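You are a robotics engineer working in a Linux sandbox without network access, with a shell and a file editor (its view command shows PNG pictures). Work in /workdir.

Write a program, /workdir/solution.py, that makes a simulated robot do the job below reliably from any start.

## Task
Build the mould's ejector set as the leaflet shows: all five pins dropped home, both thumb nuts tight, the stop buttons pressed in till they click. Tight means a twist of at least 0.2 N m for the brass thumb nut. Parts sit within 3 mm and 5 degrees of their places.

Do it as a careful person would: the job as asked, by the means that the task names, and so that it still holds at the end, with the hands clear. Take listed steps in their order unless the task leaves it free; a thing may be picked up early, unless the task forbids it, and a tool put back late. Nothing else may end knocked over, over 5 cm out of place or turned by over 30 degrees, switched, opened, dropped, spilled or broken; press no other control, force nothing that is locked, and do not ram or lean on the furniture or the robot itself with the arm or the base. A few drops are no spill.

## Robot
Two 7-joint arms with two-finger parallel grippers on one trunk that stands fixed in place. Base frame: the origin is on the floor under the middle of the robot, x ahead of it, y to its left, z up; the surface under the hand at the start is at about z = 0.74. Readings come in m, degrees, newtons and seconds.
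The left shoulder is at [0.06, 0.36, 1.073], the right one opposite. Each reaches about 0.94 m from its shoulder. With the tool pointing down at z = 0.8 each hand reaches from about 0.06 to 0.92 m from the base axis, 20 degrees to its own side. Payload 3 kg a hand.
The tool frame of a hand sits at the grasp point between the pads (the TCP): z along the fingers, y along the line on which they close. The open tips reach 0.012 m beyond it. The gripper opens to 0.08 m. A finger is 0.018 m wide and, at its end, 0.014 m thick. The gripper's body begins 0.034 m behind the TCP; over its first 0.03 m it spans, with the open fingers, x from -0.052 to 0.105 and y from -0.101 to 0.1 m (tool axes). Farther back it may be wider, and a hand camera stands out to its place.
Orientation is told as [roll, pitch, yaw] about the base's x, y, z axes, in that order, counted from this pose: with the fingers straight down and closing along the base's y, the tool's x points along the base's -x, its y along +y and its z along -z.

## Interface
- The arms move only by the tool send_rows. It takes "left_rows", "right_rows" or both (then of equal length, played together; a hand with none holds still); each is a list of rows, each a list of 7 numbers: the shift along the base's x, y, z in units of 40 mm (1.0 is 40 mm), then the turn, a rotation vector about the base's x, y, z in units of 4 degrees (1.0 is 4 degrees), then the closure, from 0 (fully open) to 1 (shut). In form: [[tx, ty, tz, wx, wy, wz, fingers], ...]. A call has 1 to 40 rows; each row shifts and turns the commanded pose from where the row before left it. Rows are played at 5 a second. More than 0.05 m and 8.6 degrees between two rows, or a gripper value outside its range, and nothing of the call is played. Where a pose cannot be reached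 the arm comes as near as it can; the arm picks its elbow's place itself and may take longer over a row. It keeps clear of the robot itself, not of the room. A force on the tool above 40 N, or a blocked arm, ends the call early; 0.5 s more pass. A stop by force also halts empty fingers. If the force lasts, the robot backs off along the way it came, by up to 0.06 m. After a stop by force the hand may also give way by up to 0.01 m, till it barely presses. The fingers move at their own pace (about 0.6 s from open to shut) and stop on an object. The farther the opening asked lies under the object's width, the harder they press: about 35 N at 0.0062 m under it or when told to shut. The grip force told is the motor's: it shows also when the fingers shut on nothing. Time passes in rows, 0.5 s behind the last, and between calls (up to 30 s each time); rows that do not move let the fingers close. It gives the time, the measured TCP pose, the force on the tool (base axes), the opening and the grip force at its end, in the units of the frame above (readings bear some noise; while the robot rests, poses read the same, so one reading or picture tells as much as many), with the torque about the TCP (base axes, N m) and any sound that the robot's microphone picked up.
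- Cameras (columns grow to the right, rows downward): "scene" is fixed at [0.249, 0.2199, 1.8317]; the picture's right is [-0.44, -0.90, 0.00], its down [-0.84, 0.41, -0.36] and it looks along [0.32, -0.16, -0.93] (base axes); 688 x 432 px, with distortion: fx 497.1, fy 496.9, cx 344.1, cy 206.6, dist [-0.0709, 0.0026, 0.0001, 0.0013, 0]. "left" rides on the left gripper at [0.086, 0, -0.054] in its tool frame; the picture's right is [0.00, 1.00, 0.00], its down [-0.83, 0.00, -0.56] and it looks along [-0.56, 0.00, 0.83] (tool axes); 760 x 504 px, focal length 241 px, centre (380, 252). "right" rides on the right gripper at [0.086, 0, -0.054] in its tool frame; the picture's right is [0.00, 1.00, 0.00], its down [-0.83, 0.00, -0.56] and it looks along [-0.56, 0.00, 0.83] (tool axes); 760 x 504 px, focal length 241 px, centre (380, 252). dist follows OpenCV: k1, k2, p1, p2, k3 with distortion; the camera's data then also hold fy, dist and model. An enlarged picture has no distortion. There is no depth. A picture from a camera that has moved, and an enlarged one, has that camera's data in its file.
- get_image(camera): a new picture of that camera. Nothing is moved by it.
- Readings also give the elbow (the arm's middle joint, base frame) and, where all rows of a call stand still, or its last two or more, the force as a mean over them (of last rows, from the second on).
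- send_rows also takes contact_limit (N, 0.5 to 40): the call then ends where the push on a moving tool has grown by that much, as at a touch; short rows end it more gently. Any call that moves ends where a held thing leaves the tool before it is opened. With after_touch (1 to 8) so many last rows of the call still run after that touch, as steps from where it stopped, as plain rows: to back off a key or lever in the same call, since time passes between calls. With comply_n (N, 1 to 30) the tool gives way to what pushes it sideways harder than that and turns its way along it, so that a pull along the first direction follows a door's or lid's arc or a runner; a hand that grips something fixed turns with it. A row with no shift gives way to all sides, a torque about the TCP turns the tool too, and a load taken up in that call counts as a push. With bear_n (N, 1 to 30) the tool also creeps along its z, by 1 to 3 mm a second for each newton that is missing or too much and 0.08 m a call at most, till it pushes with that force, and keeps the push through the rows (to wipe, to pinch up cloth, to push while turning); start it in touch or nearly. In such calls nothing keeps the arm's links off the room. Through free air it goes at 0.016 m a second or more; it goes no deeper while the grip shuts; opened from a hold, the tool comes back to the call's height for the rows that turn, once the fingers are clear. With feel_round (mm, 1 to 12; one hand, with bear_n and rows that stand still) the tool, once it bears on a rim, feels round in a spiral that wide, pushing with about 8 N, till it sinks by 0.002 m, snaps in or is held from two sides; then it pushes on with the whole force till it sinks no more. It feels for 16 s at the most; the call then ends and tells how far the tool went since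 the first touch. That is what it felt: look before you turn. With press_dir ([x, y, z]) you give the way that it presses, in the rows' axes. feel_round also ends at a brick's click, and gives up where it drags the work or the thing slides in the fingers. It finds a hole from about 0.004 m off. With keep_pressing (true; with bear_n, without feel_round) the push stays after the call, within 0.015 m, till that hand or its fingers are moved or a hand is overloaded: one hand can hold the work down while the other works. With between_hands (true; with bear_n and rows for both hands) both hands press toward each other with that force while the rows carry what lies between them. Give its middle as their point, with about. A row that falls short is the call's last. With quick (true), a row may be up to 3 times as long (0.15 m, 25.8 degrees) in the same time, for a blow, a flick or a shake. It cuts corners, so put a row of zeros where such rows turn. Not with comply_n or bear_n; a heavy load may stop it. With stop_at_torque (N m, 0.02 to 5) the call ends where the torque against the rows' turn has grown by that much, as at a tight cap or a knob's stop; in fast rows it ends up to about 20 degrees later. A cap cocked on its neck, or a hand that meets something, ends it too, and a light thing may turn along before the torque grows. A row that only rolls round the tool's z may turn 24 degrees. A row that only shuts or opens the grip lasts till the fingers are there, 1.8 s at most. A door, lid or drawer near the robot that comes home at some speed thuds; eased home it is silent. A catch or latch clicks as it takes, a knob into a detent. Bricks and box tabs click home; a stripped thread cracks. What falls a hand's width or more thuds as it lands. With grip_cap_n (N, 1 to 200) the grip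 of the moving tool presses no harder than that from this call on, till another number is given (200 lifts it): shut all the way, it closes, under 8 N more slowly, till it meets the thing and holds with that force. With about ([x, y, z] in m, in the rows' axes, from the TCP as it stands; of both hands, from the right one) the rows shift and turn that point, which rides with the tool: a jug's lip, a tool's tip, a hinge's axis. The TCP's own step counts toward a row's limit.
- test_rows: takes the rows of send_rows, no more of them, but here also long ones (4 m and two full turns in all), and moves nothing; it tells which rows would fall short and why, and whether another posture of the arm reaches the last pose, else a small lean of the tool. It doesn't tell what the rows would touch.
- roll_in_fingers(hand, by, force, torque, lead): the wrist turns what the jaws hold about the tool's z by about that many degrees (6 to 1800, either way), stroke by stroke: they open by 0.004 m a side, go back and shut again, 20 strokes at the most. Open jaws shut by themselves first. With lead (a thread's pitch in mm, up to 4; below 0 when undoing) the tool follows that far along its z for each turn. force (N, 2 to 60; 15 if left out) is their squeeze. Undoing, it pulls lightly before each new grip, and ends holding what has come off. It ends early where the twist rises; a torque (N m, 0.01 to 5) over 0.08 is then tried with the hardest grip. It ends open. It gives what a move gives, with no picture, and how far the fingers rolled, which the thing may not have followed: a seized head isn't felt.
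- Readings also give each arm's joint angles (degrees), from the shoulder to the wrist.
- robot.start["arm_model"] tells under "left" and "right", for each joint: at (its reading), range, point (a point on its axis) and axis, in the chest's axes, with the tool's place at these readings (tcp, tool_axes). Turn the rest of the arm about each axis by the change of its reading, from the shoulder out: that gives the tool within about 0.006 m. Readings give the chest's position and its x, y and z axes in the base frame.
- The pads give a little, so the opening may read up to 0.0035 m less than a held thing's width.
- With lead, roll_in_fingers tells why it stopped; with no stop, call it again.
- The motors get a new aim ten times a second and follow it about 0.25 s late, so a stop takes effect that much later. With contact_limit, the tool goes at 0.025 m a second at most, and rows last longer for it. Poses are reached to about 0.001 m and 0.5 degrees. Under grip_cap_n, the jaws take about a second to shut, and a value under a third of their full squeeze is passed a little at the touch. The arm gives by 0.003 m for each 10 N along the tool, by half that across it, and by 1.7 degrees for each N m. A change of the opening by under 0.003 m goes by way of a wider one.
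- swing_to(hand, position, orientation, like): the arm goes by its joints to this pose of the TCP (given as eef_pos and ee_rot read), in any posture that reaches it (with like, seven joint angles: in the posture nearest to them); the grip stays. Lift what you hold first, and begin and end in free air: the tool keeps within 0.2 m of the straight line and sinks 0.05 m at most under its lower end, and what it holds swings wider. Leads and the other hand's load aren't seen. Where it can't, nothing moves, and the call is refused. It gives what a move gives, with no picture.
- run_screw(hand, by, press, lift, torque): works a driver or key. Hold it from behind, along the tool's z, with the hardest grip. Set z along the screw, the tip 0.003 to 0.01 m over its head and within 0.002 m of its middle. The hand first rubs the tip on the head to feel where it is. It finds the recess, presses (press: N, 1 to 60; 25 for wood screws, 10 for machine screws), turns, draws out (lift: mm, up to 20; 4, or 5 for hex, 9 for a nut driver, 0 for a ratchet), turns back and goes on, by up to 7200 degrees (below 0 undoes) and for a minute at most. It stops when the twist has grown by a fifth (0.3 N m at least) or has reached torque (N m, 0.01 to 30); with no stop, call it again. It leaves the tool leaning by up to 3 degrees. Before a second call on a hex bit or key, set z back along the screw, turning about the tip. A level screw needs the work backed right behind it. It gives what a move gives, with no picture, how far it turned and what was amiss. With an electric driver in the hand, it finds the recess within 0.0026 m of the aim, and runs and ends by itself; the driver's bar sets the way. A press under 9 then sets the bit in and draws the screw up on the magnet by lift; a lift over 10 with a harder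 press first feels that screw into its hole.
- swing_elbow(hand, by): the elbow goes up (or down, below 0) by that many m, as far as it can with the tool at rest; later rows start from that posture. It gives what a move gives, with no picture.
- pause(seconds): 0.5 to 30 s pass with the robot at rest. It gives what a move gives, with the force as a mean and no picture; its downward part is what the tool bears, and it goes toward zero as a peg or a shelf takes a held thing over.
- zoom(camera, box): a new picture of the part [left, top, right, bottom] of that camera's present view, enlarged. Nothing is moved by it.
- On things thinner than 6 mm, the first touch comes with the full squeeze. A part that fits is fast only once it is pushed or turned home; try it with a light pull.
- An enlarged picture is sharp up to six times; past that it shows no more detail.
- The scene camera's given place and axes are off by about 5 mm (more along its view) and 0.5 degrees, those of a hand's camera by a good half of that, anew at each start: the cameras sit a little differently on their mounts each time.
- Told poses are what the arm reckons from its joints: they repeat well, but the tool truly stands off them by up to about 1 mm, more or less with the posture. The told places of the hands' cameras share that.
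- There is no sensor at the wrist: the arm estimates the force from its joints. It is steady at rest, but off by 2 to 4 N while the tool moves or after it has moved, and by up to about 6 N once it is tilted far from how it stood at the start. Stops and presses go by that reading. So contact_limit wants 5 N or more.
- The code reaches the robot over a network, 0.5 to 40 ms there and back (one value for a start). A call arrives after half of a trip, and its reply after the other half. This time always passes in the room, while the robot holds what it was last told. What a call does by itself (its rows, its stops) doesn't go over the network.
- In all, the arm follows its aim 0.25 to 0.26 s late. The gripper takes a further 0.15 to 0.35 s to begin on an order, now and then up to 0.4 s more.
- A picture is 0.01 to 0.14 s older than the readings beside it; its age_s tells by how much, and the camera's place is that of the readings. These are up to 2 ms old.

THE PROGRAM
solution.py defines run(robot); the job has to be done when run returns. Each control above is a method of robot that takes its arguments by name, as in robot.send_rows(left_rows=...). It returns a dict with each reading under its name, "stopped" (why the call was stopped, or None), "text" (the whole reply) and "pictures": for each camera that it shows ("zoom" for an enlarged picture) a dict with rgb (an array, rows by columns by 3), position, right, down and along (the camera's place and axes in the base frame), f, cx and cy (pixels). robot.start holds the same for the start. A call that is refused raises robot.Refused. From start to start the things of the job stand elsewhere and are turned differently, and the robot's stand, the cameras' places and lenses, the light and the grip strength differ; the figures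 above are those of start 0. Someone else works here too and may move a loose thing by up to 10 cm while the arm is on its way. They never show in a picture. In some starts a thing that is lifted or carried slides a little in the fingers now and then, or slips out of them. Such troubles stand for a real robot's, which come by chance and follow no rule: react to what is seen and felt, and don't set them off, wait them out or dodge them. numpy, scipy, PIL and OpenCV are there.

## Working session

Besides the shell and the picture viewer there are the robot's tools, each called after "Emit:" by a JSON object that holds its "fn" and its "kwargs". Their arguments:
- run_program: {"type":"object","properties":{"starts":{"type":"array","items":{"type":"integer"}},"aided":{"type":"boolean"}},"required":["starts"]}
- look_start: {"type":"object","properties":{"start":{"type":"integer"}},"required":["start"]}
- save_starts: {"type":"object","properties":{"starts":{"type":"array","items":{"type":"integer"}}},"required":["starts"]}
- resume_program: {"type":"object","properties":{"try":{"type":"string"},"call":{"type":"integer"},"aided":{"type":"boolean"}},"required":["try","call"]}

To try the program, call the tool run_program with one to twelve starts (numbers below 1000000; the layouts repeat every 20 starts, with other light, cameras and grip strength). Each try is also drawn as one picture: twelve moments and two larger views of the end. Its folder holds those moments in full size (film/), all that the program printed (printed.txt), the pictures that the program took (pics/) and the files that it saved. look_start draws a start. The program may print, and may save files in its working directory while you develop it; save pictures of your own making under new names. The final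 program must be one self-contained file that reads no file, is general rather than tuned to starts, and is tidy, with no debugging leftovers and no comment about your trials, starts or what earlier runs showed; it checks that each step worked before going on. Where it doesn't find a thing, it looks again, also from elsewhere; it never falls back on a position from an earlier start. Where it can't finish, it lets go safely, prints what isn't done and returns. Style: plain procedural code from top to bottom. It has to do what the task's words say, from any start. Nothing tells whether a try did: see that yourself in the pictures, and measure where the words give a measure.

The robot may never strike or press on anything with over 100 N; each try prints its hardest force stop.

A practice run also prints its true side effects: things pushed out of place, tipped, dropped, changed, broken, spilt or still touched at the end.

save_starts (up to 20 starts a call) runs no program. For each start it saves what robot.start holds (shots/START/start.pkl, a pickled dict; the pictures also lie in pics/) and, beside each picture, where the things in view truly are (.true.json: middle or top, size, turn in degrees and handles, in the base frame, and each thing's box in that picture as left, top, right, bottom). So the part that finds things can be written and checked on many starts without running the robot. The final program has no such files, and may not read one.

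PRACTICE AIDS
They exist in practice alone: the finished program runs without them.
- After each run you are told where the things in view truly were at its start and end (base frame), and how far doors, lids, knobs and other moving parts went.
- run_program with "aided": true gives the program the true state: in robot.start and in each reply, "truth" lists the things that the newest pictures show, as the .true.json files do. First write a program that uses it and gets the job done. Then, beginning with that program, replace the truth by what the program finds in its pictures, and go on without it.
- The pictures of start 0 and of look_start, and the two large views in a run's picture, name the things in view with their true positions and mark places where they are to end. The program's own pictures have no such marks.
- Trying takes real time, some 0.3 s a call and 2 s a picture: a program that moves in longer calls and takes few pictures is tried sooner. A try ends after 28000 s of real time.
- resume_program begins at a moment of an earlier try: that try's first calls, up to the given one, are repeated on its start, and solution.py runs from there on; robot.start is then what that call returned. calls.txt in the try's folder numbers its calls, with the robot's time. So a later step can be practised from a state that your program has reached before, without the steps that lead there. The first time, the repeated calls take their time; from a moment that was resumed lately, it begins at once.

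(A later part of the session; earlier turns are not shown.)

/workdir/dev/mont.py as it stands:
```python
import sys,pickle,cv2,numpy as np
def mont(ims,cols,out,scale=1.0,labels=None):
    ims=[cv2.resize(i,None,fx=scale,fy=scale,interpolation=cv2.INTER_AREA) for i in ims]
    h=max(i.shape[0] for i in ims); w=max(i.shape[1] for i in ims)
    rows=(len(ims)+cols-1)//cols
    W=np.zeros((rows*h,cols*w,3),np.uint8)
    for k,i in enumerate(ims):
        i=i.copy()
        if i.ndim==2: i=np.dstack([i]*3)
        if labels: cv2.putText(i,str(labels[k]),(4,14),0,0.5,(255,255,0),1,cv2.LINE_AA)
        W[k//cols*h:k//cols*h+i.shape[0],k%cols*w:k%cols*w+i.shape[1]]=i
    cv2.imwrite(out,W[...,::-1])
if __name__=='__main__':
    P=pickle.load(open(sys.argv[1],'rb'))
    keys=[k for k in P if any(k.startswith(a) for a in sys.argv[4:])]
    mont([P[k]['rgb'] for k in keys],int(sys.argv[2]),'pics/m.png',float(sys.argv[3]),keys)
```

```bash
cd /workdir; cat src/c_see.py
```

```text
# ---------------------------------------------------------------- pictures

def camera_view(picture, tool, correction):
    """A picture's lens with its camera's true place and axes (rows: right, down, along)."""
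    axes = CAMERA_AXES @ tool[:3, :3].T
    return {"f": picture["f"], "centre": np.array([picture["cx"], picture["cy"]]),
            "at": apply(tool, CAMERA_AT) + correction[:3] @ axes,
            "axes": Rotation.from_rotvec(correction[3:], degrees=True).as_matrix().T @ axes}


def project(view, points):
    local = (np.asarray(points, float) - view["at"]) @ view["axes"].T
    return view["centre"] + view["f"] * local[..., :2] / np.maximum(local[..., 2:], 1.0)


def sample(image, pixels):
    pixels = np.clip(pixels - 0.5, -9, 9999).astype(np.float32)
    return cv2.remap(image, pixels[..., 0], pixels[..., 1], cv2.INTER_LINEAR)


def cover(mask, view, points):
    """Blanks out of a mask what a convex body hides."""
    hull = cv2.convexHull(np.clip(project(view, points), -5000, 5000).astype(np.int32))
    cv2.fillConvexPoly(mask, hull, 0)


def develop(hand, picture, tool, opening):
    """Makes a view of a picture: colours with the table as grey, and a mask of what the hand leaves free."""
    view = camera_view(picture, tool, world["correction"][hand])
    rgb = np.asarray(picture["rgb"], np.float32)
    if hand not in world["balance"]:
        grey = np.median(rgb[100:300, 150:610].reshape(-1, 3), axis=0)
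        world["balance"][hand] = grey.mean() / grey
    free = np.ones(rgb.shape[:2], np.float32)
    for low, high in hand_boxes(opening)[:6] + [((-40, -110, -60), (20, 110, -33))]:
        cover(free, view, apply(tool, corners(low, high)))
    view.update(rgb=rgb * world["balance"][hand], free=cv2.erode(free, np.ones((7, 7))),
                raw=picture, tool=tool)
    return view


def look(hand, points=None):
    """A new view from a hand's camera, enlarged to show these points if any are given."""
    tool = tool_now(hand)
    if points is None:
        picture = world["robot"].get_image(camera=hand)["pictures"][hand]
    else:
        whole = camera_view(LENS, tool, world["correction"][hand])
        pixels = np.clip(project(whole, points), 0, (760, 480))
        half = np.array([380, 252]) * np.clip((np.ptp(pixels, axis=0) / (760, 504)).max() + 0.03, 1 / 6, 0.99)
        middle = np.clip((pixels.min(0) + pixels.max(0)) / 2, half, (760, 504) - half)
        box = [int(round(v)) for v in (*(middle - half), *(middle + half))]
        picture = world["robot"].zoom(camera=hand, box=box)["pictures"]["zoom"]
    return develop(hand, picture, tool, opening_now(hand))


def around(kind, pose, margin):
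    """The corners of a thing's box, grown sideways by a margin."""
    low, high = bounds(kind)
    return apply(pose, corners(np.subtract(low, (margin, margin, 0)), np.add(high, (margin, margin, 0))))


def hides(view, body, point):
    """Whether a convex body covers a point in this view."""
    hull = cv2.convexHull(project(view, body).astype(np.float32))
    return cv2.pointPolygonTest(hull, tuple(project(view, point).tolist()), False) >= 0


def leaflet_corners(pose):
    return apply(pose, [(x, y, z) for x in (-214, 214) for y, z in ((-100, 0), (100, 0), (0, 268))])


def overhead(view, z, step):
    """The view as seen from straight above on the plane at height z: colours, mask, and x, y of each pixel."""
    height, width = view["free"].shape
    rays = np.array([[u, v, 0] for u in (0, width) for v in (0, height)], float)
    rays = ((rays - [*view["centre"], -view["f"]]) @ view["axes"])
    rays /= np.maximum(-rays[:, 2:], 1e-3)
    drop = view["at"][2] - z
    seen = view["at"][:2] + drop * rays[:, :2]
    low = np.maximum.reduce([seen.min(0), view["at"][:2] - 1.1 * drop, [150, -700]])
    high = np.minimum.reduce([seen.max(0), view["at"][:2] + 1.1 * drop, [1000, 700]])
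    high = np.maximum(high, low + 20 * step)
    grid = np.stack(np.meshgrid(np.arange(low[0], high[0], step), np.arange(low[1], high[1], step), [z]), -1)[:, :, 0]
    free = view["free"].copy()
    for leaflet in world["things"]["leaflet"]:
        cover(free, view, leaflet_corners(leaflet))
    pixels = project(view, grid)
    return sample(view["rgb"], pixels), sample(free, pixels) > 0.99, grid[..., :2]


def in_sight(view, points):
    pixels = project(view, np.reshape(points, (1, -1, 3)))
    return sample(view["free"], pixels)[0] > 0.99


def coloured(rgb, kind):
    """Mask of the pixels that have the colour of this kind of thing."""
    hue, saturation, value = cv2.split(cv2.cvtColor(cv2.GaussianBlur(rgb, (0, 0), 0.8), cv2.COLOR_RGB2HSV))
    middle, spread, least = {"red": (2, 15, 0.5), "green": (142, 30, 0.35), "spring": (228, 22, 0.45),
                             "rack": (35, 14, 0.36), "nut": (44, 17, 0.48)}[kind]
    return (abs(wrap(hue - middle)) < spread) & (saturation > least) & (value * saturation > 12)


def channel(view, kind):
    """The grey picture in which this kind of thing stands out bright."""
    weights = {"red": (1, -0.5, -0.5), "green": (-1, 1, 0), "spring": (-1, 0, 1), "rack": (1, 0, -1),
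               "nut": (0.7, 0.3, -1)}.get(kind, (0.3, 0.4, 0.3))
    return view["rgb"] @ np.array(weights, np.float32)


# ---------------------------------------------------------------- finding things roughly

def blobs(view, kind, z, step=1.0):
    """Patches of a kind's colour on the plane at height z: (middle, length, width, yaw, area, whole in view)."""
    rgb, free, grid = overhead(view, z, step)
    mask = (coloured(rgb, kind) & free).astype(np.uint8)
    mask = cv2.morphologyEx(mask, cv2.MORPH_CLOSE, np.ones((3, 3), np.uint8))
    inner = cv2.erode(free.astype(np.uint8), np.ones((5, 5), np.uint8), borderValue=0)
    found = []
    for outline in cv2.findContours(mask, cv2.RETR_EXTERNAL, cv2.CHAIN_APPROX_NONE)[0]:
        area = cv2.contourArea(outline) * step ** 2
        if area > 100:
            middle, (a, b), angle = cv2.minAreaRect(outline)
            whole = inner[outline[:, 0, 1], outline[:, 0, 0]].all()
            found.append((grid[0, 0] + step * np.array(middle), step * max(a, b), step * min(a, b),
                          angle if a >= b else angle + 90, area, whole))
    return found


def find_slabs(view, kind, base=TABLE):
    """Plates and the pin block, by their colour and size."""
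    length, width, height = SIZE[kind]
    slack = 45 if kind == "rack" else 20
    return [frame(*middle, base, yaw) for middle, long, wide, yaw, area, whole in blobs(view, kind, base + height / 2)
            if whole and -8 < long - length < slack and -8 < wide - width < slack and area > 0.75 * length * width]


def find_springs(view):
    return [frame(*middle, TABLE) for middle, long, wide, _, area, whole in blobs(view, "spring", TABLE + 15)
            if whole and 15 < wide < 28 and long < 60 and area > 200]


def find_nuts(view):
    """Brass discs of a nut's size with little of that colour round them."""
    rgb, free, grid = overhead(view, TABLE + 12, 1.0)
    brass = coloured(rgb, "nut").astype(np.float32)
    radius = np.hypot(*np.mgrid[-21:22, -21:22])
    ring, around = (radius > 5) & (radius < 11.5), (radius > 17) & (radius < 21)
    score = cv2.filter2D(brass, -1, ring / ring.sum() - 1.5 * around / around.sum())
    score = cv2.GaussianBlur(score, (0, 0), 1.5) * cv2.erode(free.astype(np.uint8), np.ones((27, 27), np.uint8), borderValue=0)
    found = [frame(*grid[i, j], TABLE) for i, j in peaks(score, 0.6, 21)]
    return found


def peaks(score, least, apart):
    tops = np.argwhere((score >= cv2.dilate(score, np.ones((apart, apart), np.uint8))) & (score > least))
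    kept = []
    for top in tops:
        if all(distance(top, other) > apart / 2 for other in kept):
            kept.append(top)
    return kept


def dark_spots(view, z):
    """Holes of about 10 mm in bare steel at height z."""
    rgb, free, grid = overhead(view, z, 1.0)
    grey = cv2.GaussianBlur(rgb.mean(2), (0, 0), 1.3)
    plain = cv2.GaussianBlur(rgb.min(2) / (rgb.max(2) + 1), (0, 0), 1.3) > 0.7
    steel = grey * plain * free
    around = np.min([np.roll(steel, (round(7 * np.cos(a)), round(7 * np.sin(a))), (0, 1))
                     for a in np.arange(8) * np.pi / 4], axis=0)
    score = cv2.GaussianBlur(np.maximum((around - grey) / (around + 10), 0) * free, (0, 0), 1.0)
    return np.array([grid[i, j] for i, j in peaks(score, 0.17, 11)]).reshape(-1, 2)


def find_core(view):
    """The bare core plate, by the pattern of its five holes."""
    spots = dark_spots(view, CORE_TOP)
    pattern = [(x, y, 0) for x, y in PIN_HOLES + [(0, 0)]]
    best, least = [], 7.0
    for a, b in itertools.permutations(spots, 2):
        if abs(distance(a, b) - 87) < 4:
            for skew in (-23, 23):
                pose = frame(*(a + b) / 2, TABLE, np.degrees(np.arctan2(*(a - b)[::-1])) + skew)
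                misses = np.linalg.norm(apply(pose, pattern)[:, None, :2] - spots, axis=2).min(1)
                if np.sort(misses)[:4].sum() < least:
                    best, least = [pose], np.sort(misses)[:4].sum()
    return best


def find_rails(view):
    """Standing rails: two holes with an even steel strip between them that stands out from its sides."""
    found = []
    grey = channel(view, "rail")
    for a, b in itertools.combinations(dark_spots(view, TABLE + 62), 2):
        if abs(distance(a, b) - 110) < 4:
            pose = frame(*(a + b) / 2, TABLE, np.degrees(np.arctan2(*(a - b)[::-1])))
            lines = [[(x, y, 62) for x in range(-44, 45, 4)] for y in (-14, -4, 4, 14)]
            shade = np.log(sample(grey, project(view, apply(pose, lines))) + 5)
            steps = np.median(abs(shade[[1, 2]] - shade[[0, 3]]), axis=1)
            if abs(np.diff(shade[1:3])).max() < 0.16 and steps.max() > 0.25:
                found.append(pose)
    return found


def find_leaflet(views):
    """The leaflet's pose, from where its white face borders on darker ground."""
    along = [(x, -96.5, 0) for x in range(-200, 201, 25)]
    slope = np.array([0, 0.342, 0.940])
    sides = [[np.array([s * 210, -96.5, 0]) + k * slope for k in range(15, 280, 30)] for s in (-1, 1)]
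    border = np.array(along + sides[0] + sides[1])
    inward = np.array([slope] * len(along) + [(1, 0, 0)] * len(sides[0]) + [(-1, 0, 0)] * len(sides[1]))
    shades = [np.log(cv2.GaussianBlur(view["rgb"].min(2), (0, 0), 1.0) + 10) for view in views]
    best = np.array([950.0, 0.0, -90.0])
    for span, step, gap in (((300, 420, 44), (12, 30, 4), 14), ((16, 40, 5), (3, 5, 1), 6)):
        axes = [np.arange(b - s, b + s + 0.1, d) for b, s, d in zip(best, span, step)]
        places = np.stack(np.meshgrid(axes[0], axes[1], [TABLE]), -1).reshape(-1, 1, 3)
        top = -np.inf
        for yaw in axes[2]:
            score = 0
            for view, shade in zip(views, shades):
                inner, outer = (project(view, places + apply(frame(0, 0, 0, yaw), border + s * gap * inward)) for s in (1, -1))
                seen = sample(view["free"], inner) * sample(view["free"], outer) > 0.99
                score = score + (np.clip(sample(shade, inner) - sample(shade, outer), -0.6, 0.6) * seen).sum(1)
            if score.max() > top:
                top, best = score.max(), np.array([*places[score.argmax(), 0, :2], yaw])
    return frame(best[0], best[1], TABLE, best[2]), top


def find(view, kind):
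    """The poses of the things of a kind that stand loose in this view."""
    if kind in ("red", "green", "rack"):
        found = find_slabs(view, kind)
    else:
        found = {"core": find_core, "rail": find_rails, "spring": find_springs, "nut": find_nuts}[kind](view)
    if kind in ("core", "rack"):
        return found
    fixed = [around(name, pose, 2) for name, pose in bodies() if name in ("core", "rack", "sprue")]
    fixed += [around(name, seat(place), 2) for name, place in world["built"]]
    return [pose for pose in found if not any(hides(view, body, apply(pose, (0, 0, SIZE[kind][2]))) for body in fixed)]


def turned_like(pose, other):
    """The same pose or its twin, half a turn round, whichever is nearer to another."""
    return pose if abs(wrap(heading(pose) - heading(other))) < 90 else pose @ frame(0, 0, 0, 180)


def buttons_in_front(view, rack):
    """The pin block's pose, turned so that the black buttons are where its frame has them."""
    twins = [rack, rack @ frame(0, 0, 0, 180)]
    spots = [(x + dx, y + dy, 49) for x, y in RACK_SLOTS["button"] for dx in range(-12, 13, 3) for dy in range(-12, 13, 3)]
    dark = [np.sort(sample(view["rgb"][..., 0].copy(), project(view, [apply(twin, spots)]))[0])[:30].mean() for twin in twins]
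    return twins[int(np.argmin(dark))]


def notice(view, kinds=tuple(COUNT)):
    """Brings what is known of the loose things up to date with a view."""
    for kind in kinds:
        known, found = world["things"][kind], find(view, kind)
        if kind == "core" and known:
            continue
        if kind == "rack":
            found = [fit(view, kind, pose, (14, 14, 0, 4, 0, 0))[0] for pose in found]
            found = [turned_like(pose, known[0]) if known else buttons_in_front(view, pose) for pose in found]
        others = [old for old in known if all(distance(old[:, 3], new[:, 3]) > 18 for new in found)]
        others.sort(key=lambda old: in_sight(view, around(kind, old, 5)).all())
        world["things"][kind] = (found + others)[:wanted(kind)]


def wanted(kind):
    """How many things of a kind should lie about."""
    held = world["held"]
    return COUNT[kind] - sum(name == kind for name, _ in world["built"]) - bool(held and held["kind"] == kind)


# ---------------------------------------------------------------- measuring things closely

def edges(kind, eye):
    """Points on a thing's edges as seen from eye (in its own frame), and the edges' directions there."""
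    found = []
    facing = np.degrees(np.arctan2(eye[1], eye[0]))

    def line(a, b, count):
        a, b = np.array(a, float), np.array(b, float)
        found.extend((a + (b - a) * (k + 0.5) / count, (b - a) / np.linalg.norm(b - a)) for k in range(count))

    def rim(x, y, z, radius, count, middle=0.0, span=360.0):
        for angle in np.radians(middle + span * ((np.arange(count) + 0.5) / count - 0.5)):
            found.append(((x + radius * np.cos(angle), y + radius * np.sin(angle), z), (-np.sin(angle), np.cos(angle), 0)))

    def flanks(radius, z0, z1, count):
        for side in (-1, 1):
            angle = np.radians(facing) + side * np.arccos(min(radius / max(np.hypot(eye[0], eye[1]), 1e-6), 1))
            line((radius * np.cos(angle), radius * np.sin(angle), z0), (radius * np.cos(angle), radius * np.sin(angle), z1), count)

    length, width, height = SIZE[kind]
    if kind in ("core", "rack", "red", "green", "rail"):
        outline = [(sx * length / 2, sy * width / 2, height) for sx, sy in ((1, 1), (-1, 1), (-1, -1), (1, -1), (1, 1))]
        for a, b in zip(outline, outline[1:]):
            line(a, b, max(10, int(distance(a, b) / 5)))
    holes = {"core": [(x, y, 4.7) for x, y in PIN_HOLES] + [(0, 0, 5.7)],
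             "red": [(x, y, 7.7) for x, y in PIN_HOLES] + [(0, 0, 8.7)] + [(x, y, 5.5) for x, y in POSTS],
             "green": [(x, y, 5.4) for x, y in POSTS] + [(x, y, 3.5) for x, y in STUDS] + [(x, y, 3.2) for x, y in BUTTON_HOLES],
             "rail": [(55, 0, 4.6), (-55, 0, 4.6)], "nut": [(0, 0, 3.5)], "spring": [(0, 0, 6)]}
    for x, y, radius in holes.get(kind, []):
        rim(x, y, height, radius, 24)
    if kind in ROUND:
        rim(0, 0, height, length / 2, 40)
    if np.hypot(eye[0], eye[1]) > 0.45 * (eye[2] - height):
        if kind == "spring":
            rim(0, 0, 0, 10, 16, facing, 150)
            flanks(10, 0, 30, 12)
        if kind == "nut":
            rim(0, 0, 5, 12.5, 16, facing, 150)
        if kind == "button":
            rim(0, 0, 9, 8, 24, facing, 160)
            rim(0, 0, 0, 2.2, 12, facing, 120)
            flanks(3, 1.5, 4, 5)
        if kind in ("pin", "sprue"):
            rim(0, 0, 82, length / 2, 16, facing, 160)
            rim(0, 0, 0.5, length / 2 - 3.5, 20, facing, 130)
            flanks(length / 2 - 3, 3, 70, 16)
    return np.array([point for point, _ in found], float), np.array([way for _, way in found], float)


def hole_pixel(view, point):
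    """Where in the picture the middle of a dark hole near this point is, or None if it is not round and dark."""
    grey = view["rgb"].mean(2)
    offsets = np.stack(np.meshgrid(*[np.arange(-9, 9.1, 0.25)] * 2, [0]), -1)[:, :, 0]
    radius = np.linalg.norm(offsets, axis=2)
    for _ in range(4):
        patch = sample(grey, project(view, point + offsets))
        dark, bright = np.median(patch[radius < 2.5]), np.median(patch[(radius > 7) & (radius < 9)])
        weight = np.clip((0.7 * bright + 0.3 * dark - patch) / (0.4 * (bright - dark) + 1e-6), 0, 1) * (radius < 7.5)
        if dark > 0.6 * bright or weight.sum() < 500:
            return None
        point = point + (weight[..., None] * offsets).sum((0, 1)) / weight.sum()
    return project(view, point) if weight[radius > 6.8].sum() < 10 else None


def slopes(view, blur):
    """The picture's gradients across and down for each colour, and the brightness to measure them by."""
    rgb = cv2.GaussianBlur(view["rgb"], (0, 0), blur)
    level = (cv2.GaussianBlur(rgb.max(2), (0, 0), 2 * blur) + 25) / (1.25 * np.hypot(blur, 1.0))
    return cv2.Sobel(rgb, cv2.CV_32F, 1, 0, ksize=1), cv2.Sobel(rgb, cv2.CV_32F, 0, 1, ksize=1), level


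def steepness(gradients, pixels, normals):
    step = sample(gradients[0], pixels) * normals[..., :1] + sample(gradients[1], pixels) * normals[..., 1:]
    return np.linalg.norm(step, axis=-1)


def fit(view, kind, pose, spans, about=None, hidden=()):
    """Moves a thing's pose till its edges lie on the picture's; returns it and the share of edges met.

    spans says how far it may shift and turn (x, y, z, yaw, pitch, roll) in the frame `about`,
    which is its own unless given. Edges behind the hand or a body in `hidden` are left out.
    """
    about = pose if about is None else about
    spans = np.array(spans, float)
    points, ways = edges(kind, apply(inverse(pose), view["at"]))
    if kind in RACK_SLOTS and pose[2, 2] > 0.95:
        shown = apply(pose, points)[:, 2] > RACK_TOP - 1
        points, ways = points[shown], ways[shown]
    local = apply(inverse(about) @ pose, points)
    way = project(view, apply(pose, points + 0.1 * ways)) - project(view, apply(pose, points))
    normals = way[:, ::-1] * (1, -1) / (np.linalg.norm(way, axis=1, keepdims=True) + 1e-9)
    per_mm = view["f"] / np.maximum((apply(pose, points) - view["at"]) @ view["axes"][2], 20)
    free = view["free"].copy()
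    for body in hidden:
        cover(free, view, body)

    def pixels_at(shifts):
        turns = Rotation.from_euler("xyz", shifts[:, :2:-1], degrees=True).as_matrix()
        return project(view, apply(about, local @ turns.transpose(0, 2, 1) + shifts[:, None, :3]))

    lever = np.r_[1, 1, 1, [np.radians(np.linalg.norm(local, axis=1).max())] * 3]
    shift, reach = np.zeros(6), np.where(spans * lever > 1.5, spans, 0)
    while (reach * lever).max() > 1.0:
        step = max((reach * lever).max() / 8, 0.5)
        axes = [s + np.linspace(-r, r, 2 * int(np.ceil(r * k / step)) + 1) for s, r, k in zip(shift, reach, lever)]
        shifts = np.stack(np.meshgrid(*axes), -1).reshape(-1, 6)
        gradients, scores = slopes(view, max(0.45 * step * np.median(per_mm), 0.8)), []
        for some in np.array_split(shifts, len(shifts) // 1000 + 1):
            pixels = pixels_at(some)
            strength = steepness(gradients, pixels, normals) / (sample(gradients[2], pixels) + 1e-6)
            scores.append(np.where(sample(free, pixels) > 0.99, strength / (strength + 0.2), 0.25).mean(1))
        shift = shifts[np.concatenate(scores).argmax()]
        reach = np.minimum(reach, 1.5 * step / lever) * (step > 0.6)

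    gradients, movable, share = slopes(view, 0.9), spans > 0, 0.0
    for reach in (1.2, 0.7, 0.5):
        pixels = pixels_at(shift[None])[0]
        offsets = np.maximum(reach * per_mm, 2.0)[:, None] * np.linspace(-1, 1, 41)
        strength = steepness(gradients, pixels[:, None] + offsets[..., None] * normals[:, None], normals[:, None])
        strength /= sample(gradients[2], pixels[:, None]) + 1e-6
        best = strength.argmax(1)
        peak = strength.max(1)
        tops = np.maximum(strength - 0.8 * peak[:, None], 0) * (abs(np.arange(41) - best[:, None]) < 8) + 1e-12
        targets = pixels + ((tops * offsets).sum(1) / tops.sum(1))[:, None] * normals
        visible = sample(free, pixels[None])[0] > 0.99
        met = visible & (best > 0) & (best < 40) & (peak > 0.1)
        if met.sum() < 12:
            return pose, 0.0

        def misses(values):
            shift[movable] = values
            return ((pixels_at(shift[None])[0] - targets) * normals).sum(1) / per_mm

        weights = met * peak / (peak + 0.15)
        solved = least_squares(lambda v: np.r_[weights * misses(v), 0.15 * v / spans[movable]], shift[movable],
                               loss="cauchy", f_scale=0.15)
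        close = met & (abs(misses(solved.x)) < np.maximum(0.3, 0.8 / per_mm))
        share = close.sum() / max(visible.sum(), 0.3 * len(points))
    return about @ frame(*shift) @ inverse(about) @ pose, share
```

```bash
cd /workdir; cat src/d_work.py src/z_dev.py dev/mk.py dev/show.py
```

```text
# ---------------------------------------------------------------- getting to know the table

def survey(everywhere=False):
    """Looks the table over from above with both hands, from further places while something is missing."""
    views = []
    stations = [("left", 520, 120), ("left", 560, 420), ("right", 440, -100), ("right", 560, -420),
                ("right", 680, -180), ("right", 380, -380), ("left", 700, 380), ("left", 380, 300), ("left", 680, 60)]
    for number, (hand, x, y) in enumerate(stations):
        if number >= 4 and not everywhere and all(len(world["things"][kind]) >= wanted(kind) for kind in COUNT):
            break
        pose = np.array([0, 0, 0, 0, 20, 0], float)
        pose[:3] = (x, y, TABLE + (480 if number < 4 else 420)) - apply(tool_of(pose), CAMERA_AT)
        world["closure"][hand] = 0.0
        travel(hand, pose)
        views.append(look(hand))
        if number == 3 and not world["things"]["leaflet"]:
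            world["things"]["leaflet"] = [find_leaflet(views)[0]]
        for kinds in (("core", "rack"), ("red", "green", "rail", "spring", "nut")):
            for view in views if number == 3 else views[-1:] if number > 3 else []:
                notice(view, kinds)


def over(hand, point, z, yaw=None, turns=(0, 25, -25, 50, -50, 80, -80, 115, -115, 150, -150)):
    """A pose with the tool straight down over a point, at the yaw asked for or the nearest that has room."""
    yaw = pose_now(hand)[3] if yaw is None else yaw
    points, blocks = hand_points(80), obstacles()
    inward = np.array([60, 360 * SIDE[hand]]) - point[:2]
    options = [(tool_of([*(point[:2] + back * inward / np.linalg.norm(inward)), z, yaw + turn, 0, 0]), abs(turn) / 10 + back / 4)
               for back in (0, 25, 50) for turn in turns]
    cost, best = min((pose_cost(hand, tool, points, blocks) + extra, i) for i, (tool, extra) in enumerate(options))
    return pose_of(hand, options[best][0]) if cost < np.inf else None


def calibrate(hand):
    """Works out how a hand's camera truly sits, from the core plate's holes seen from several sides."""
    holes = np.array([(x, y, CORE_TOP - TABLE) for x, y in PIN_HOLES + [(0, 0)]], float)
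    sightings, used = [], 0
    for turn, rise, ahead, aside in ((0, 200, 0, 90), (-85, 100, 50, -60), (10, 95, -20, -70), (95, 150, 30, 70),
                                     (40, 150, 0, 0), (-50, 170, 20, 50), (80, 120, 0, -50)):
        core = world["things"]["core"][0]
        yaw = middle_yaw(hand, core[:3, 3]) + turn * SIDE[hand]
        pose = over(hand, apply(frame(*core[:3, 3], yaw), (ahead, aside, 0)), CORE_TOP + rise, yaw, (0, 15, -15, 30, -30))
        if used >= 4 or pose is None:
            continue
        travel(hand, pose)
        view = look(hand, around("core", core, -25))
        found = find_core(view) or find_core(look(hand))
        if not found:
            continue
        if distance(found[0][:, 3], core[:, 3]) > 20:
            sightings, used = [], 0
        core = world["things"]["core"][0] = turned_like(found[0], core)
        seen = [(view, hole, hole_pixel(view, apply(core, hole))) for hole in holes]
        seen = [sighting for sighting in seen if sighting[2] is not None]
        sightings += seen
        used += len(seen) >= 4
    if used < 3:
        raise Trouble("the %s camera could not see the core plate's holes" % hand)

    def misses(values):
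        found = [0.015 * values[:3], 0.2 * values[3:6]]
        for view, hole, pixel in sightings:
            point = apply(frame(values[6], values[7], TABLE, values[8]), hole)
            seen = project(camera_view(view["raw"], view["tool"], values[:6]), point)
            found.append((seen - pixel) * np.linalg.norm(point - view["at"]) / view["f"])
        return np.concatenate(found)

    solved = least_squares(misses, np.r_[np.zeros(6), core[:2, 3], heading(core)], loss="soft_l1", f_scale=0.2)
    world["correction"][hand] = solved.x[:6]
    world["things"]["core"] = [frame(*solved.x[6:8], TABLE, solved.x[8])]
    return solved


# ---------------------------------------------------------------- taking a part

def grasps(kind):
    """Ways to hold an upright part: (the tool's pose in the part's frame, a cost)."""
    height = HANDLING[kind]["height"]
    pitches = (0,) if kind in ("pin", "sprue", "button") else (0, 12, -12, 24, -24)
    shifts = {"green": (0, 8, -8, 16, -16), "rail": (0, 10, -10)}.get(kind, (0,))
    found = []
    for pitch, shift in itertools.product(pitches, shifts):
        lift = 12 * np.cos(np.radians(pitch)) + 9 * abs(np.sin(np.radians(pitch))) - 12
        found.append((tool_of([shift, 0, height + lift, 90 if kind == "red" else 0, pitch, 0]),
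                      abs(pitch) * (0.8 if kind == "nut" else 0.4) + abs(shift) * 0.6))
    return found


def best_turn(hand, kind, pose, grasp, opening, blocks, yaw=None):
    """Of the ways to turn a grasp round a part that looks the same so turned, the best: (cost, tool)."""
    points, options = hand_points(opening), []
    for turn in range(0, 360, 10 if kind in ROUND else 180):
        tool = pose @ frame(0, 0, 0, turn) @ grasp
        swing = 0 if yaw is None else abs(pose_of(hand, tool)[3] - yaw) / 40
        options.append((pose_cost(hand, tool, points, blocks) + swing, tool))
    return min(options, key=lambda option: option[0])


def plan_grasp(kind, pose, goal, hands=HANDS):
    """The hand and tool pose that take a part with the most room, both here and at its goal."""
    handling, best = HANDLING[kind], (np.inf, None, None)
    here, there = obstacles(but=pose), obstacles(but=pose)
    for hand in hands:
        for grasp, cost in sorted(grasps(kind), key=lambda option: option[1]):
            cost += (hand != world["busy"]) * 2 + max(-SIDE[hand] * pose[1, 3], 0) / 40
            if cost < best[0]:
                taking, tool = best_turn(hand, kind, pose, grasp, handling["wide"], here, pose_now(hand)[3])
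                cost += taking
            if cost < best[0]:
                cost += best_turn(hand, kind, goal @ frame(0, 0, handling["drop"]), grasp, handling["loose"], there)[0]
            if cost < best[0]:
                best = (cost, hand, tool)
    return best


def nearest(poses, pose, within):
    near = [other for other in poses if distance(other[:, 3], pose[:, 3]) < within]
    return min(near, key=lambda other: distance(other[:, 3], pose[:, 3])) if near else None


def forget(kind, pose):
    """Strikes a part off the list of those that lie about."""
    world["things"][kind] = [other for other in world["things"][kind] if distance(other[:, 3], pose[:, 3]) > 10]
    for rack in world["things"]["rack"] if kind in RACK_SLOTS else []:
        world["racked"][kind] = [slot for slot in world["racked"][kind] if distance(apply(rack, (*slot, 0)), pose[:, 3]) > 10]


def inspect(hand, kind, pose, yaw):
    """Looks down on a part and what stands round it; returns its pose, or None if it is not there."""
    spot = over(hand, pose[:3, 3], TABLE + 215, yaw)
    if spot is None:
        raise Mishap("no place to look at the %s from" % kind)
    travel(hand, spot)
    view = look(hand, apply(frame(*pose[:2, 3], TABLE + 30, spot[3]), corners((-150, -190, 0), (130, 190, 0))))
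    notice(view)
    if kind in RACK_SLOTS:
        rack, share = fit(view, "rack", world["things"]["rack"][0], (8, 8, 0, 3, 0, 0))
        if share < 0.4:
            return None
        world["things"]["rack"] = [rack]
        return nearest(loose(kind), pose, 25)
    seen = nearest(find(view, kind), pose, 25)
    if seen is None:
        forget(kind, pose)
        return None
    seen = fit(view, kind, seen, (5, 5, 0, 0 if kind in ROUND else 3, 0, 0))[0]
    forget(kind, seen)
    world["things"][kind].append(seen)
    return seen


def fetch(kind, goal):
    """Finds a part of this kind, takes it and lifts it; returns the hand that holds it."""
    handling = HANDLING[kind]
    if not loose(kind):
        survey()
    if not loose(kind):
        raise Trouble("no %s is to be seen" % kind)
    (_, hand, tool), pose = min(((plan_grasp(kind, pose, goal), pose) for pose in loose(kind)), key=lambda plan: plan[0][0])
    if hand is None:
        hand, tool = ("left" if pose[1, 3] > 0 else "right"), tool_of([*pose[:3, 3], 0, 0, 0])
    world["closure"][hand] = 1 - handling["wide"] / 80
    pose = inspect(hand, kind, pose, pose_of(hand, tool)[3])
    if pose is None:
        raise Mishap("the %s is not where it was" % kind)
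    _, hand, tool = plan_grasp(kind, pose, goal, [hand])
    if hand is None:
        raise Trouble("there is no room to take the %s" % kind)

    top = pose[2, 3] + (35 if kind == "red" else SIZE[kind][2])
    target = pose_of(hand, tool)
    travel(hand, raised(target, top + 30))
    view = look(hand, around(kind, pose, 10))
    closer, share = fit(view, kind, pose, (3, 3, 0, 0 if kind in ROUND else 1.5, 0, 0))
    if share < 0.3:
        raise Mishap("the %s has moved" % kind)
    if kind == "spring":
        closer = pose
    target = pose_of(hand, closer @ inverse(pose) @ tool)
    glide(hand, raised(target, top + 18))
    settle(hand, raised(target, top + 18), within=0.6)
    glide(hand, target, step=5, contact_limit=8)
    if pose_now(hand)[2] > target[2] + 2.5:
        glide(hand, raised(pose_now(hand), top + 40))
        raise Mishap("the fingers met something on the way down to the %s" % kind)
    set_opening(hand, 0)
    if not -4 < opening_now(hand) - handling["width"] < 2:
        set_opening(hand, handling["wide"])
        glide(hand, raised(pose_now(hand), top + 40))
        raise Mishap("the fingers did not close on the %s" % kind)
    forget(kind, pose)
    world["held"] = {"hand": hand, "kind": kind, "width": opening_now(hand), "grip": centred(inverse(tool_now(hand)) @ closer, kind)}
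    now = pose_now(hand)
    glide(hand, raised(now, now[2] + (48 if kind in ("pin", "sprue") else 25)), step=12)
    return hand


def centred(grip, kind):
    """A part's pose in the tool's frame once the pads have pushed it to the middle and squared it."""
    grip = grip.copy()
    grip[1, 3] = 0
    if kind not in ROUND:
        way = grip[:3, 0 if kind == "red" else 1]
        way = way * np.sign(way[1])
        grip[:3, :3] = Rotation.from_rotvec(np.cross(way, (0, 1, 0))).as_matrix() @ grip[:3, :3]
    return grip


# ---------------------------------------------------------------- putting a part in

def measure_grip(hand):
    """Sees how the part lies in the fingers now; it may have slid."""
    held, tool = world["held"], tool_now(hand)
    kind, pose = held["kind"], tool @ held["grip"]
    view = look(hand, around(kind, pose, 6))
    if kind in ("red", "green", "rail"):
        seen, share = fit(view, kind, pose, (7, 0.5, 7, 0.3, 7, 0.3), about=tool)
        if share > 0.3:
            held["grip"] = inverse(tool) @ seen
    else:
        fit(view, kind, pose, (1, 0.3, 0.3, 0, 0.3, 0), about=tool)


def guide_pose(kind):
    """The part that this kind is aimed by, and where that should be."""
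    guide = HANDLING[kind]["guide"]
    return guide, seat((0, 0, {"core": TABLE, "red": RED_TOP - 12, "green": RED_TOP}[guide]))


def aim(hand, kind, place):
    """Measures the set from where the hand is; returns the seat of the part that it holds."""
    guide, pose = guide_pose(kind)
    goal = seat(place)
    close_up = apply(goal, corners((-45, -45, 0), (45, 45, 0)) + (0, 0, pose[2, 3] + SIZE[guide][2] - goal[2, 3]))
    view = look(hand, close_up if kind in ROUND and guide != "core" else around(guide, pose, 8))
    hidden = [around(kind, tool_now(hand) @ world["held"]["grip"], 1)]
    hidden += [around(name, seat(spot), 0) for name, spot in world["built"] if spot[2] + SIZE[name][2] > pose[2, 3] + SIZE[guide][2] + 1]
    seen, share = fit(view, guide, pose, (4, 4, 1.2, 1.5, 0, 0), hidden=hidden)
    if share < 0.3:
        return goal
    return seen @ inverse(pose) @ goal


def insert(hand, kind, place):
    """Brings the held part over its seat and lowers it till it is in."""
    handling, held = HANDLING[kind], world["held"]
    lowest = seat(place) @ frame(0, 0, handling["drop"])
    tool = best_turn(hand, kind, lowest, inverse(held["grip"]), handling["loose"], obstacles(), pose_now(hand)[3])[1]
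    turn = inverse(lowest) @ tool @ held["grip"]

    def tool_at(goal, rise):
        return pose_of(hand, goal @ frame(0, 0, rise) @ turn @ inverse(held["grip"]))

    spot = tool_at(seat(place), handling["entry"] + 12)
    if kind not in ROUND:
        side = -np.sign(tool[:2, 1] @ (tool[:2, 3] - (200, 0)))
        aside = (-55, 0, 0) if kind == "red" else (-30, 75 * side, 0)
        spot = raised(pose_of(hand, tool_of(spot) @ frame(*aside)), spot[2] + 35)
    travel(hand, spot)
    goal = aim(hand, kind, place)
    if kind not in ROUND:
        travel(hand, tool_at(goal, handling["entry"] + 12))
    for attempt, (dx, dy) in enumerate([(0, 0), (0, 0), (0.7, 0), (-0.7, 0), (0, 0.7), (0, -0.7), (1.4, 0), (-1.4, 0)]):
        measure_grip(hand)
        if attempt == 1 and kind in ROUND:
            goal = aim(hand, kind, place)
        nudge = [*(tool_now(hand)[:2, :2] @ (dx, dy)), 0, 0, 0, 0]
        start, end = tool_at(goal, handling["entry"] + 3) + nudge, tool_at(goal, handling["drop"]) + nudge
        glide(hand, start)
        settle(hand, start, held["grip"][:3, 3])
        now = pose_now(hand)
        glide(hand, raised(now, end[2] - (0 if kind in ("pin", "sprue") else 3)), step=4, contact_limit=8)
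        short = pose_now(hand)[2] - end[2]
        print("   short", round(short, 1), bool(world["reading"]["stopped"]), world["reading"][hand + "_contact_force"])
        if short < {"button": 6, "nut": 2.5}.get(kind, 3):
            return goal
        glide(hand, raised(pose_now(hand), start[2] + 6), step=12)
    raise Trouble("the %s does not go in" % kind)


def let_go(hand, kind):
    world["held"] = None
    set_opening(hand, HANDLING[kind]["loose"])
    now = pose_now(hand)
    glide(hand, raised(now, now[2] + 40), step=12)


def tighten(hand, goal):
    """Runs the nut that the hand holds on its stud down, and turns it tight."""
    robot, held = world["robot"], world["held"]
    world["held"] = None
    if abs(pose_now(hand)[4]) > 3:
        let_go(hand, "nut")
        upright = grasps("nut")[0][0]
        target = pose_of(hand, best_turn(hand, "nut", goal @ frame(0, 0, 6), upright, 36, obstacles(), pose_now(hand)[3])[1])
        travel(hand, raised(target, target[2] + 20))
        settle(hand, raised(target, target[2] + 20))
        glide(hand, target, step=4, contact_limit=8)
    for _ in range(4):
        world["reading"] = robot.roll_in_fingers(hand=hand, by=1800, force=15, torque=0.07, lead=1.0)
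        print("   roll", pose_now(hand).round(1), world["reading"].get("fingers rolled"), world["reading"]["stopped"])
        if "twist" in world["reading"]["text"]:
            break
    for torque in (0.3, 0.3, 0.22):
        set_opening(hand, 36)
        now = pose_now(hand)
        start = np.array([*goal[:2, 3], goal[2, 3] + 16, middle_yaw(hand, now) + 40, 0, 0])
        glide(hand, start)
        settle(hand, start)
        set_opening(hand, 0)
        ended = glide(hand, pose_now(hand) - (0, 0, 0, 70, 0, 0), turn=2, stop_at_torque=torque)
        print("   twist", torque, (start - pose_now(hand)).round(1), world["reading"]["stopped"], world["reading"][hand + "_ft_torque"])
        if not ended:
            return


def press(hand):
    for force in (12, 20, 30):
        stay(hand, 10, bear_n=force)
        print("   press", force, pose_now(hand).round(1), [l for l in world["reading"]["text"].split("\n") if not l.startswith(("left", "right", "chest"))])
        if "click" in world["reading"]["text"]:
            break


def build(kind, place):
    for _ in range(6):
        try:
            hand = fetch(kind, seat(place))
            goal = insert(hand, kind, place)
            if kind == "nut":
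                tighten(hand, goal)
            if kind == "button":
                press(hand)
            let_go(hand, kind)
            world["built"].append((kind, place))
            if kind not in ("spring", "pin"):
                travel(hand, raised(pose_now(hand), CORE_TOP + 150))
                look(hand, around("red", seat((0, 0, RED_TOP)), 45))
            return
        except Mishap as mishap:
            print("Trying again:", mishap)
            if world["held"]:
                raise Trouble(mishap)
    raise Trouble("the %s could not be put in" % kind)


def start(robot):
    world.clear()
    world.update(robot=robot, reading=robot.start, held=None, busy="right", built=[], balance={},
                 things={kind: [] for kind in SIZE}, racked={kind: list(slots) for kind, slots in RACK_SLOTS.items()},
                 closure={hand: 0.0 for hand in HANDS}, correction={hand: np.zeros(6) for hand in HANDS})


def run(robot):
    start(robot)
    try:
        survey()
        for hand in ("left", "right"):
            calibrate(hand)
        for kind, place in STEPS:
            build(kind, place)
    except (Trouble, Mishap) as trouble:
        print("Not done:", trouble)
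    park(world["busy"])


# ================= development harness
import pickle as _pk, time as _time, traceback as _tb, copy as _copy
np.set_printoptions(precision=2, suppress=True, linewidth=170)
_L = {"n": 0, "log": [], "snap": {}}
class _Robot:
    def __init__(s, r): s.r = r; s.start = r.start; s.Refused = r.Refused
    def __getattr__(s, name):
        def call(**k):
            _L["n"] += 1
            t0 = _time.time()
            out = getattr(s.r, name)(**k)
            _L.setdefault("wall", []).append((_L["n"], name, t0, _time.time(), out.get("clock")))
            extra = [l for l in out["text"].split("\n") if not l.startswith(("left", "right", "chest", "clock")) and l.strip()]
            if name in ("send_rows", "roll_in_fingers") and extra and not (len(extra) == 1 and "contact_limit" in k and "as much as was asked" in extra[0]):
                print("      #%d" % _L["n"], name, " | ".join(extra)[:260])
            _L["log"].append(("call", _L["n"], name, {a: b for a, b in k.items() if "rows" not in a}, {a: b for a, b in out.items() if a not in ("pictures", "arm_model")}))
            return out
        return call
_develop = develop
def develop(hand, picture, tool, opening):
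    v = _develop(hand, picture, tool, opening); v["n"] = _L["n"]
    _L["log"].append(("view", _L["n"], hand, {k: x for k, x in picture.items() if k != "rgb"}, tool, opening, world["correction"][hand].copy(), world["balance"][hand]))
    return v
_fit = fit
def fit(view, kind, pose, spans, about=None, hidden=()):
    t = _time.process_time(); out, share = _fit(view, kind, pose, spans, about, hidden)
    A = pose if about is None else about
    D = inverse(A) @ out @ inverse(pose) @ A
    if kind != "hole":
        print("    fit #%d %s%s" % (view["n"], kind, "" if about is None else " held"), D[:3, 3], Rotation.from_matrix(D[:3, :3]).as_euler("xyz", degrees=True), "share %.2f" % share, out[:3, 3].round(1), "%.1fs" % (_time.process_time() - t))
    _L["log"].append(("fit", view["n"], kind, pose, spans, about, hidden, out, share))
    return out, share
_calibrate = calibrate
def calibrate(hand):
    s = _calibrate(hand); print("calibrate", hand, s.x, "rms %.2f" % np.sqrt((s.fun[6:] ** 2).mean()), len(s.fun[6:]) // 2); return s
_survey = survey
def survey(*a, **k):
    _survey(*a, **k); print("survey #%d" % _L["n"], {k: [(*p[:2, 3].round().astype(int).tolist(), round(heading(p))) for p in v] for k, v in world["things"].items() if v})
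_build = build
def build(kind, place):
    _L["snap"][_L["n"]] = _copy.deepcopy({k: v for k, v in world.items() if k not in ("robot", "reading")})
    print("== %s %s  #%d t=%.0f" % (kind, place, _L["n"], world["reading"]["clock"])); return _build(kind, place)
_fetch = fetch
def fetch(*a, **k):
    h = _fetch(*a, **k); print("   got #%d" % _L["n"], h, pose_now(h).round(1), "w %.1f" % opening_now(h)); return h
_run = run
_RESUME = None
def run(robot):
    global start, survey, calibrate, STEPS
    if _RESUME:
        _start, _s, _c = start, survey, calibrate
        def start(r):
            _start(r); world.update(_pk.loads(_RESUME[1])); _L["n"] = _RESUME[0]
        def survey(*a, **k):
            globals()["survey"] = _s
        def calibrate(h): pass
        STEPS = [s for s in STEPS if s not in _pk.loads(_RESUME[1])["built"]]
    try:
        _run(_Robot(robot))
    except Exception:
        print(_tb.format_exc())
    finally:
        _pk.dump(_L, open("log.pkl", "wb"))
    print("calls", _L["n"], "cpu %.0f" % _time.process_time())
"""mk.py [final | RUN CALL]: writes solution.py from src/"""
import glob,sys,pickle
fs=sorted(glob.glob('/workdir/src/[a-y]_*.py'))
s=''.join(open(f).read() for f in fs)
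if sys.argv[1:]!=['final']:
    z=open('/workdir/src/z_dev.py').read()
    if len(sys.argv)>2:
        L=pickle.load(open(f'/workdir/runs/{sys.argv[1]}/log.pkl','rb')); n=int(sys.argv[2])
        z=z.replace('_RESUME = None','_RESUME = (%d, %r)'%(n,pickle.dumps(L['snap'][n])))
    s+=z
open('/workdir/solution.py','w').write(s)
compile(s,'solution.py','exec')
"""show.py RUN cols scale n1 n2 ... : pictures by call number with the fits drawn"""
import pickle,sys,glob,cv2,numpy as np
sys.path.insert(0,'/workdir/dev')
from mont import mont
exec(''.join(open(f).read() for f in sorted(glob.glob('/workdir/src/[a-y]_*.py'))))
np.set_printoptions(precision=2,suppress=True,linewidth=170)
def load(run): return pickle.load(open(f'/workdir/runs/{run}/log.pkl','rb'))
def getview(run,L,n,corr=None):
    _,_,hand,pic,tool,op,c,bal=[e for e in L['log'] if e[0]=='view' and e[1]==n][0]
    fs=sorted((f for f in glob.glob(f'/workdir/runs/{run}/pics/*.png') if not f.split('/')[-1].startswith('000_')),key=lambda f:int(f.split('/')[-1].split('_')[0]))
    order=[e[1] for e in L['log'] if e[0]=='call' and e[2] in('zoom','get_image')]
    f=fs[len(fs)-len(order)+order.index(n)]
    pic=dict(pic,rgb=cv2.imread(f)[...,::-1].copy())
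    world.setdefault('correction',{})[hand]=c if corr is None else corr; world.setdefault('balance',{})[hand]=bal
    world.setdefault('things',{k:[] for k in SIZE})
    return develop(hand,pic,tool,op)
def draw(im,v,kind,pose,col,r=1):
    P,_=edges(kind,apply(inverse(pose),v['at']))
    for q in project(v,apply(pose,P)): cv2.circle(im,(int((q[0]-.5)*8),int((q[1]-.5)*8)),int(8*r),col,-1,cv2.LINE_AA,3)
if __name__=='__main__':
    run=sys.argv[1]; L=load(run); ims=[]; ns=list(map(int,sys.argv[4:]))
    for n in ns:
        v=getview(run,L,n); im=v['raw']['rgb'].copy()
        for e in L['log']:
            if e[0]=='fit' and e[1]==n:
                draw(im,v,e[2],e[3],(255,255,0)); draw(im,v,e[2],e[7],(0,255,255),1.5)
        ims.append(im)
    mont(ims,int(sys.argv[2]),'/workdir/pics/m.png',float(sys.argv[3]),ns)
```

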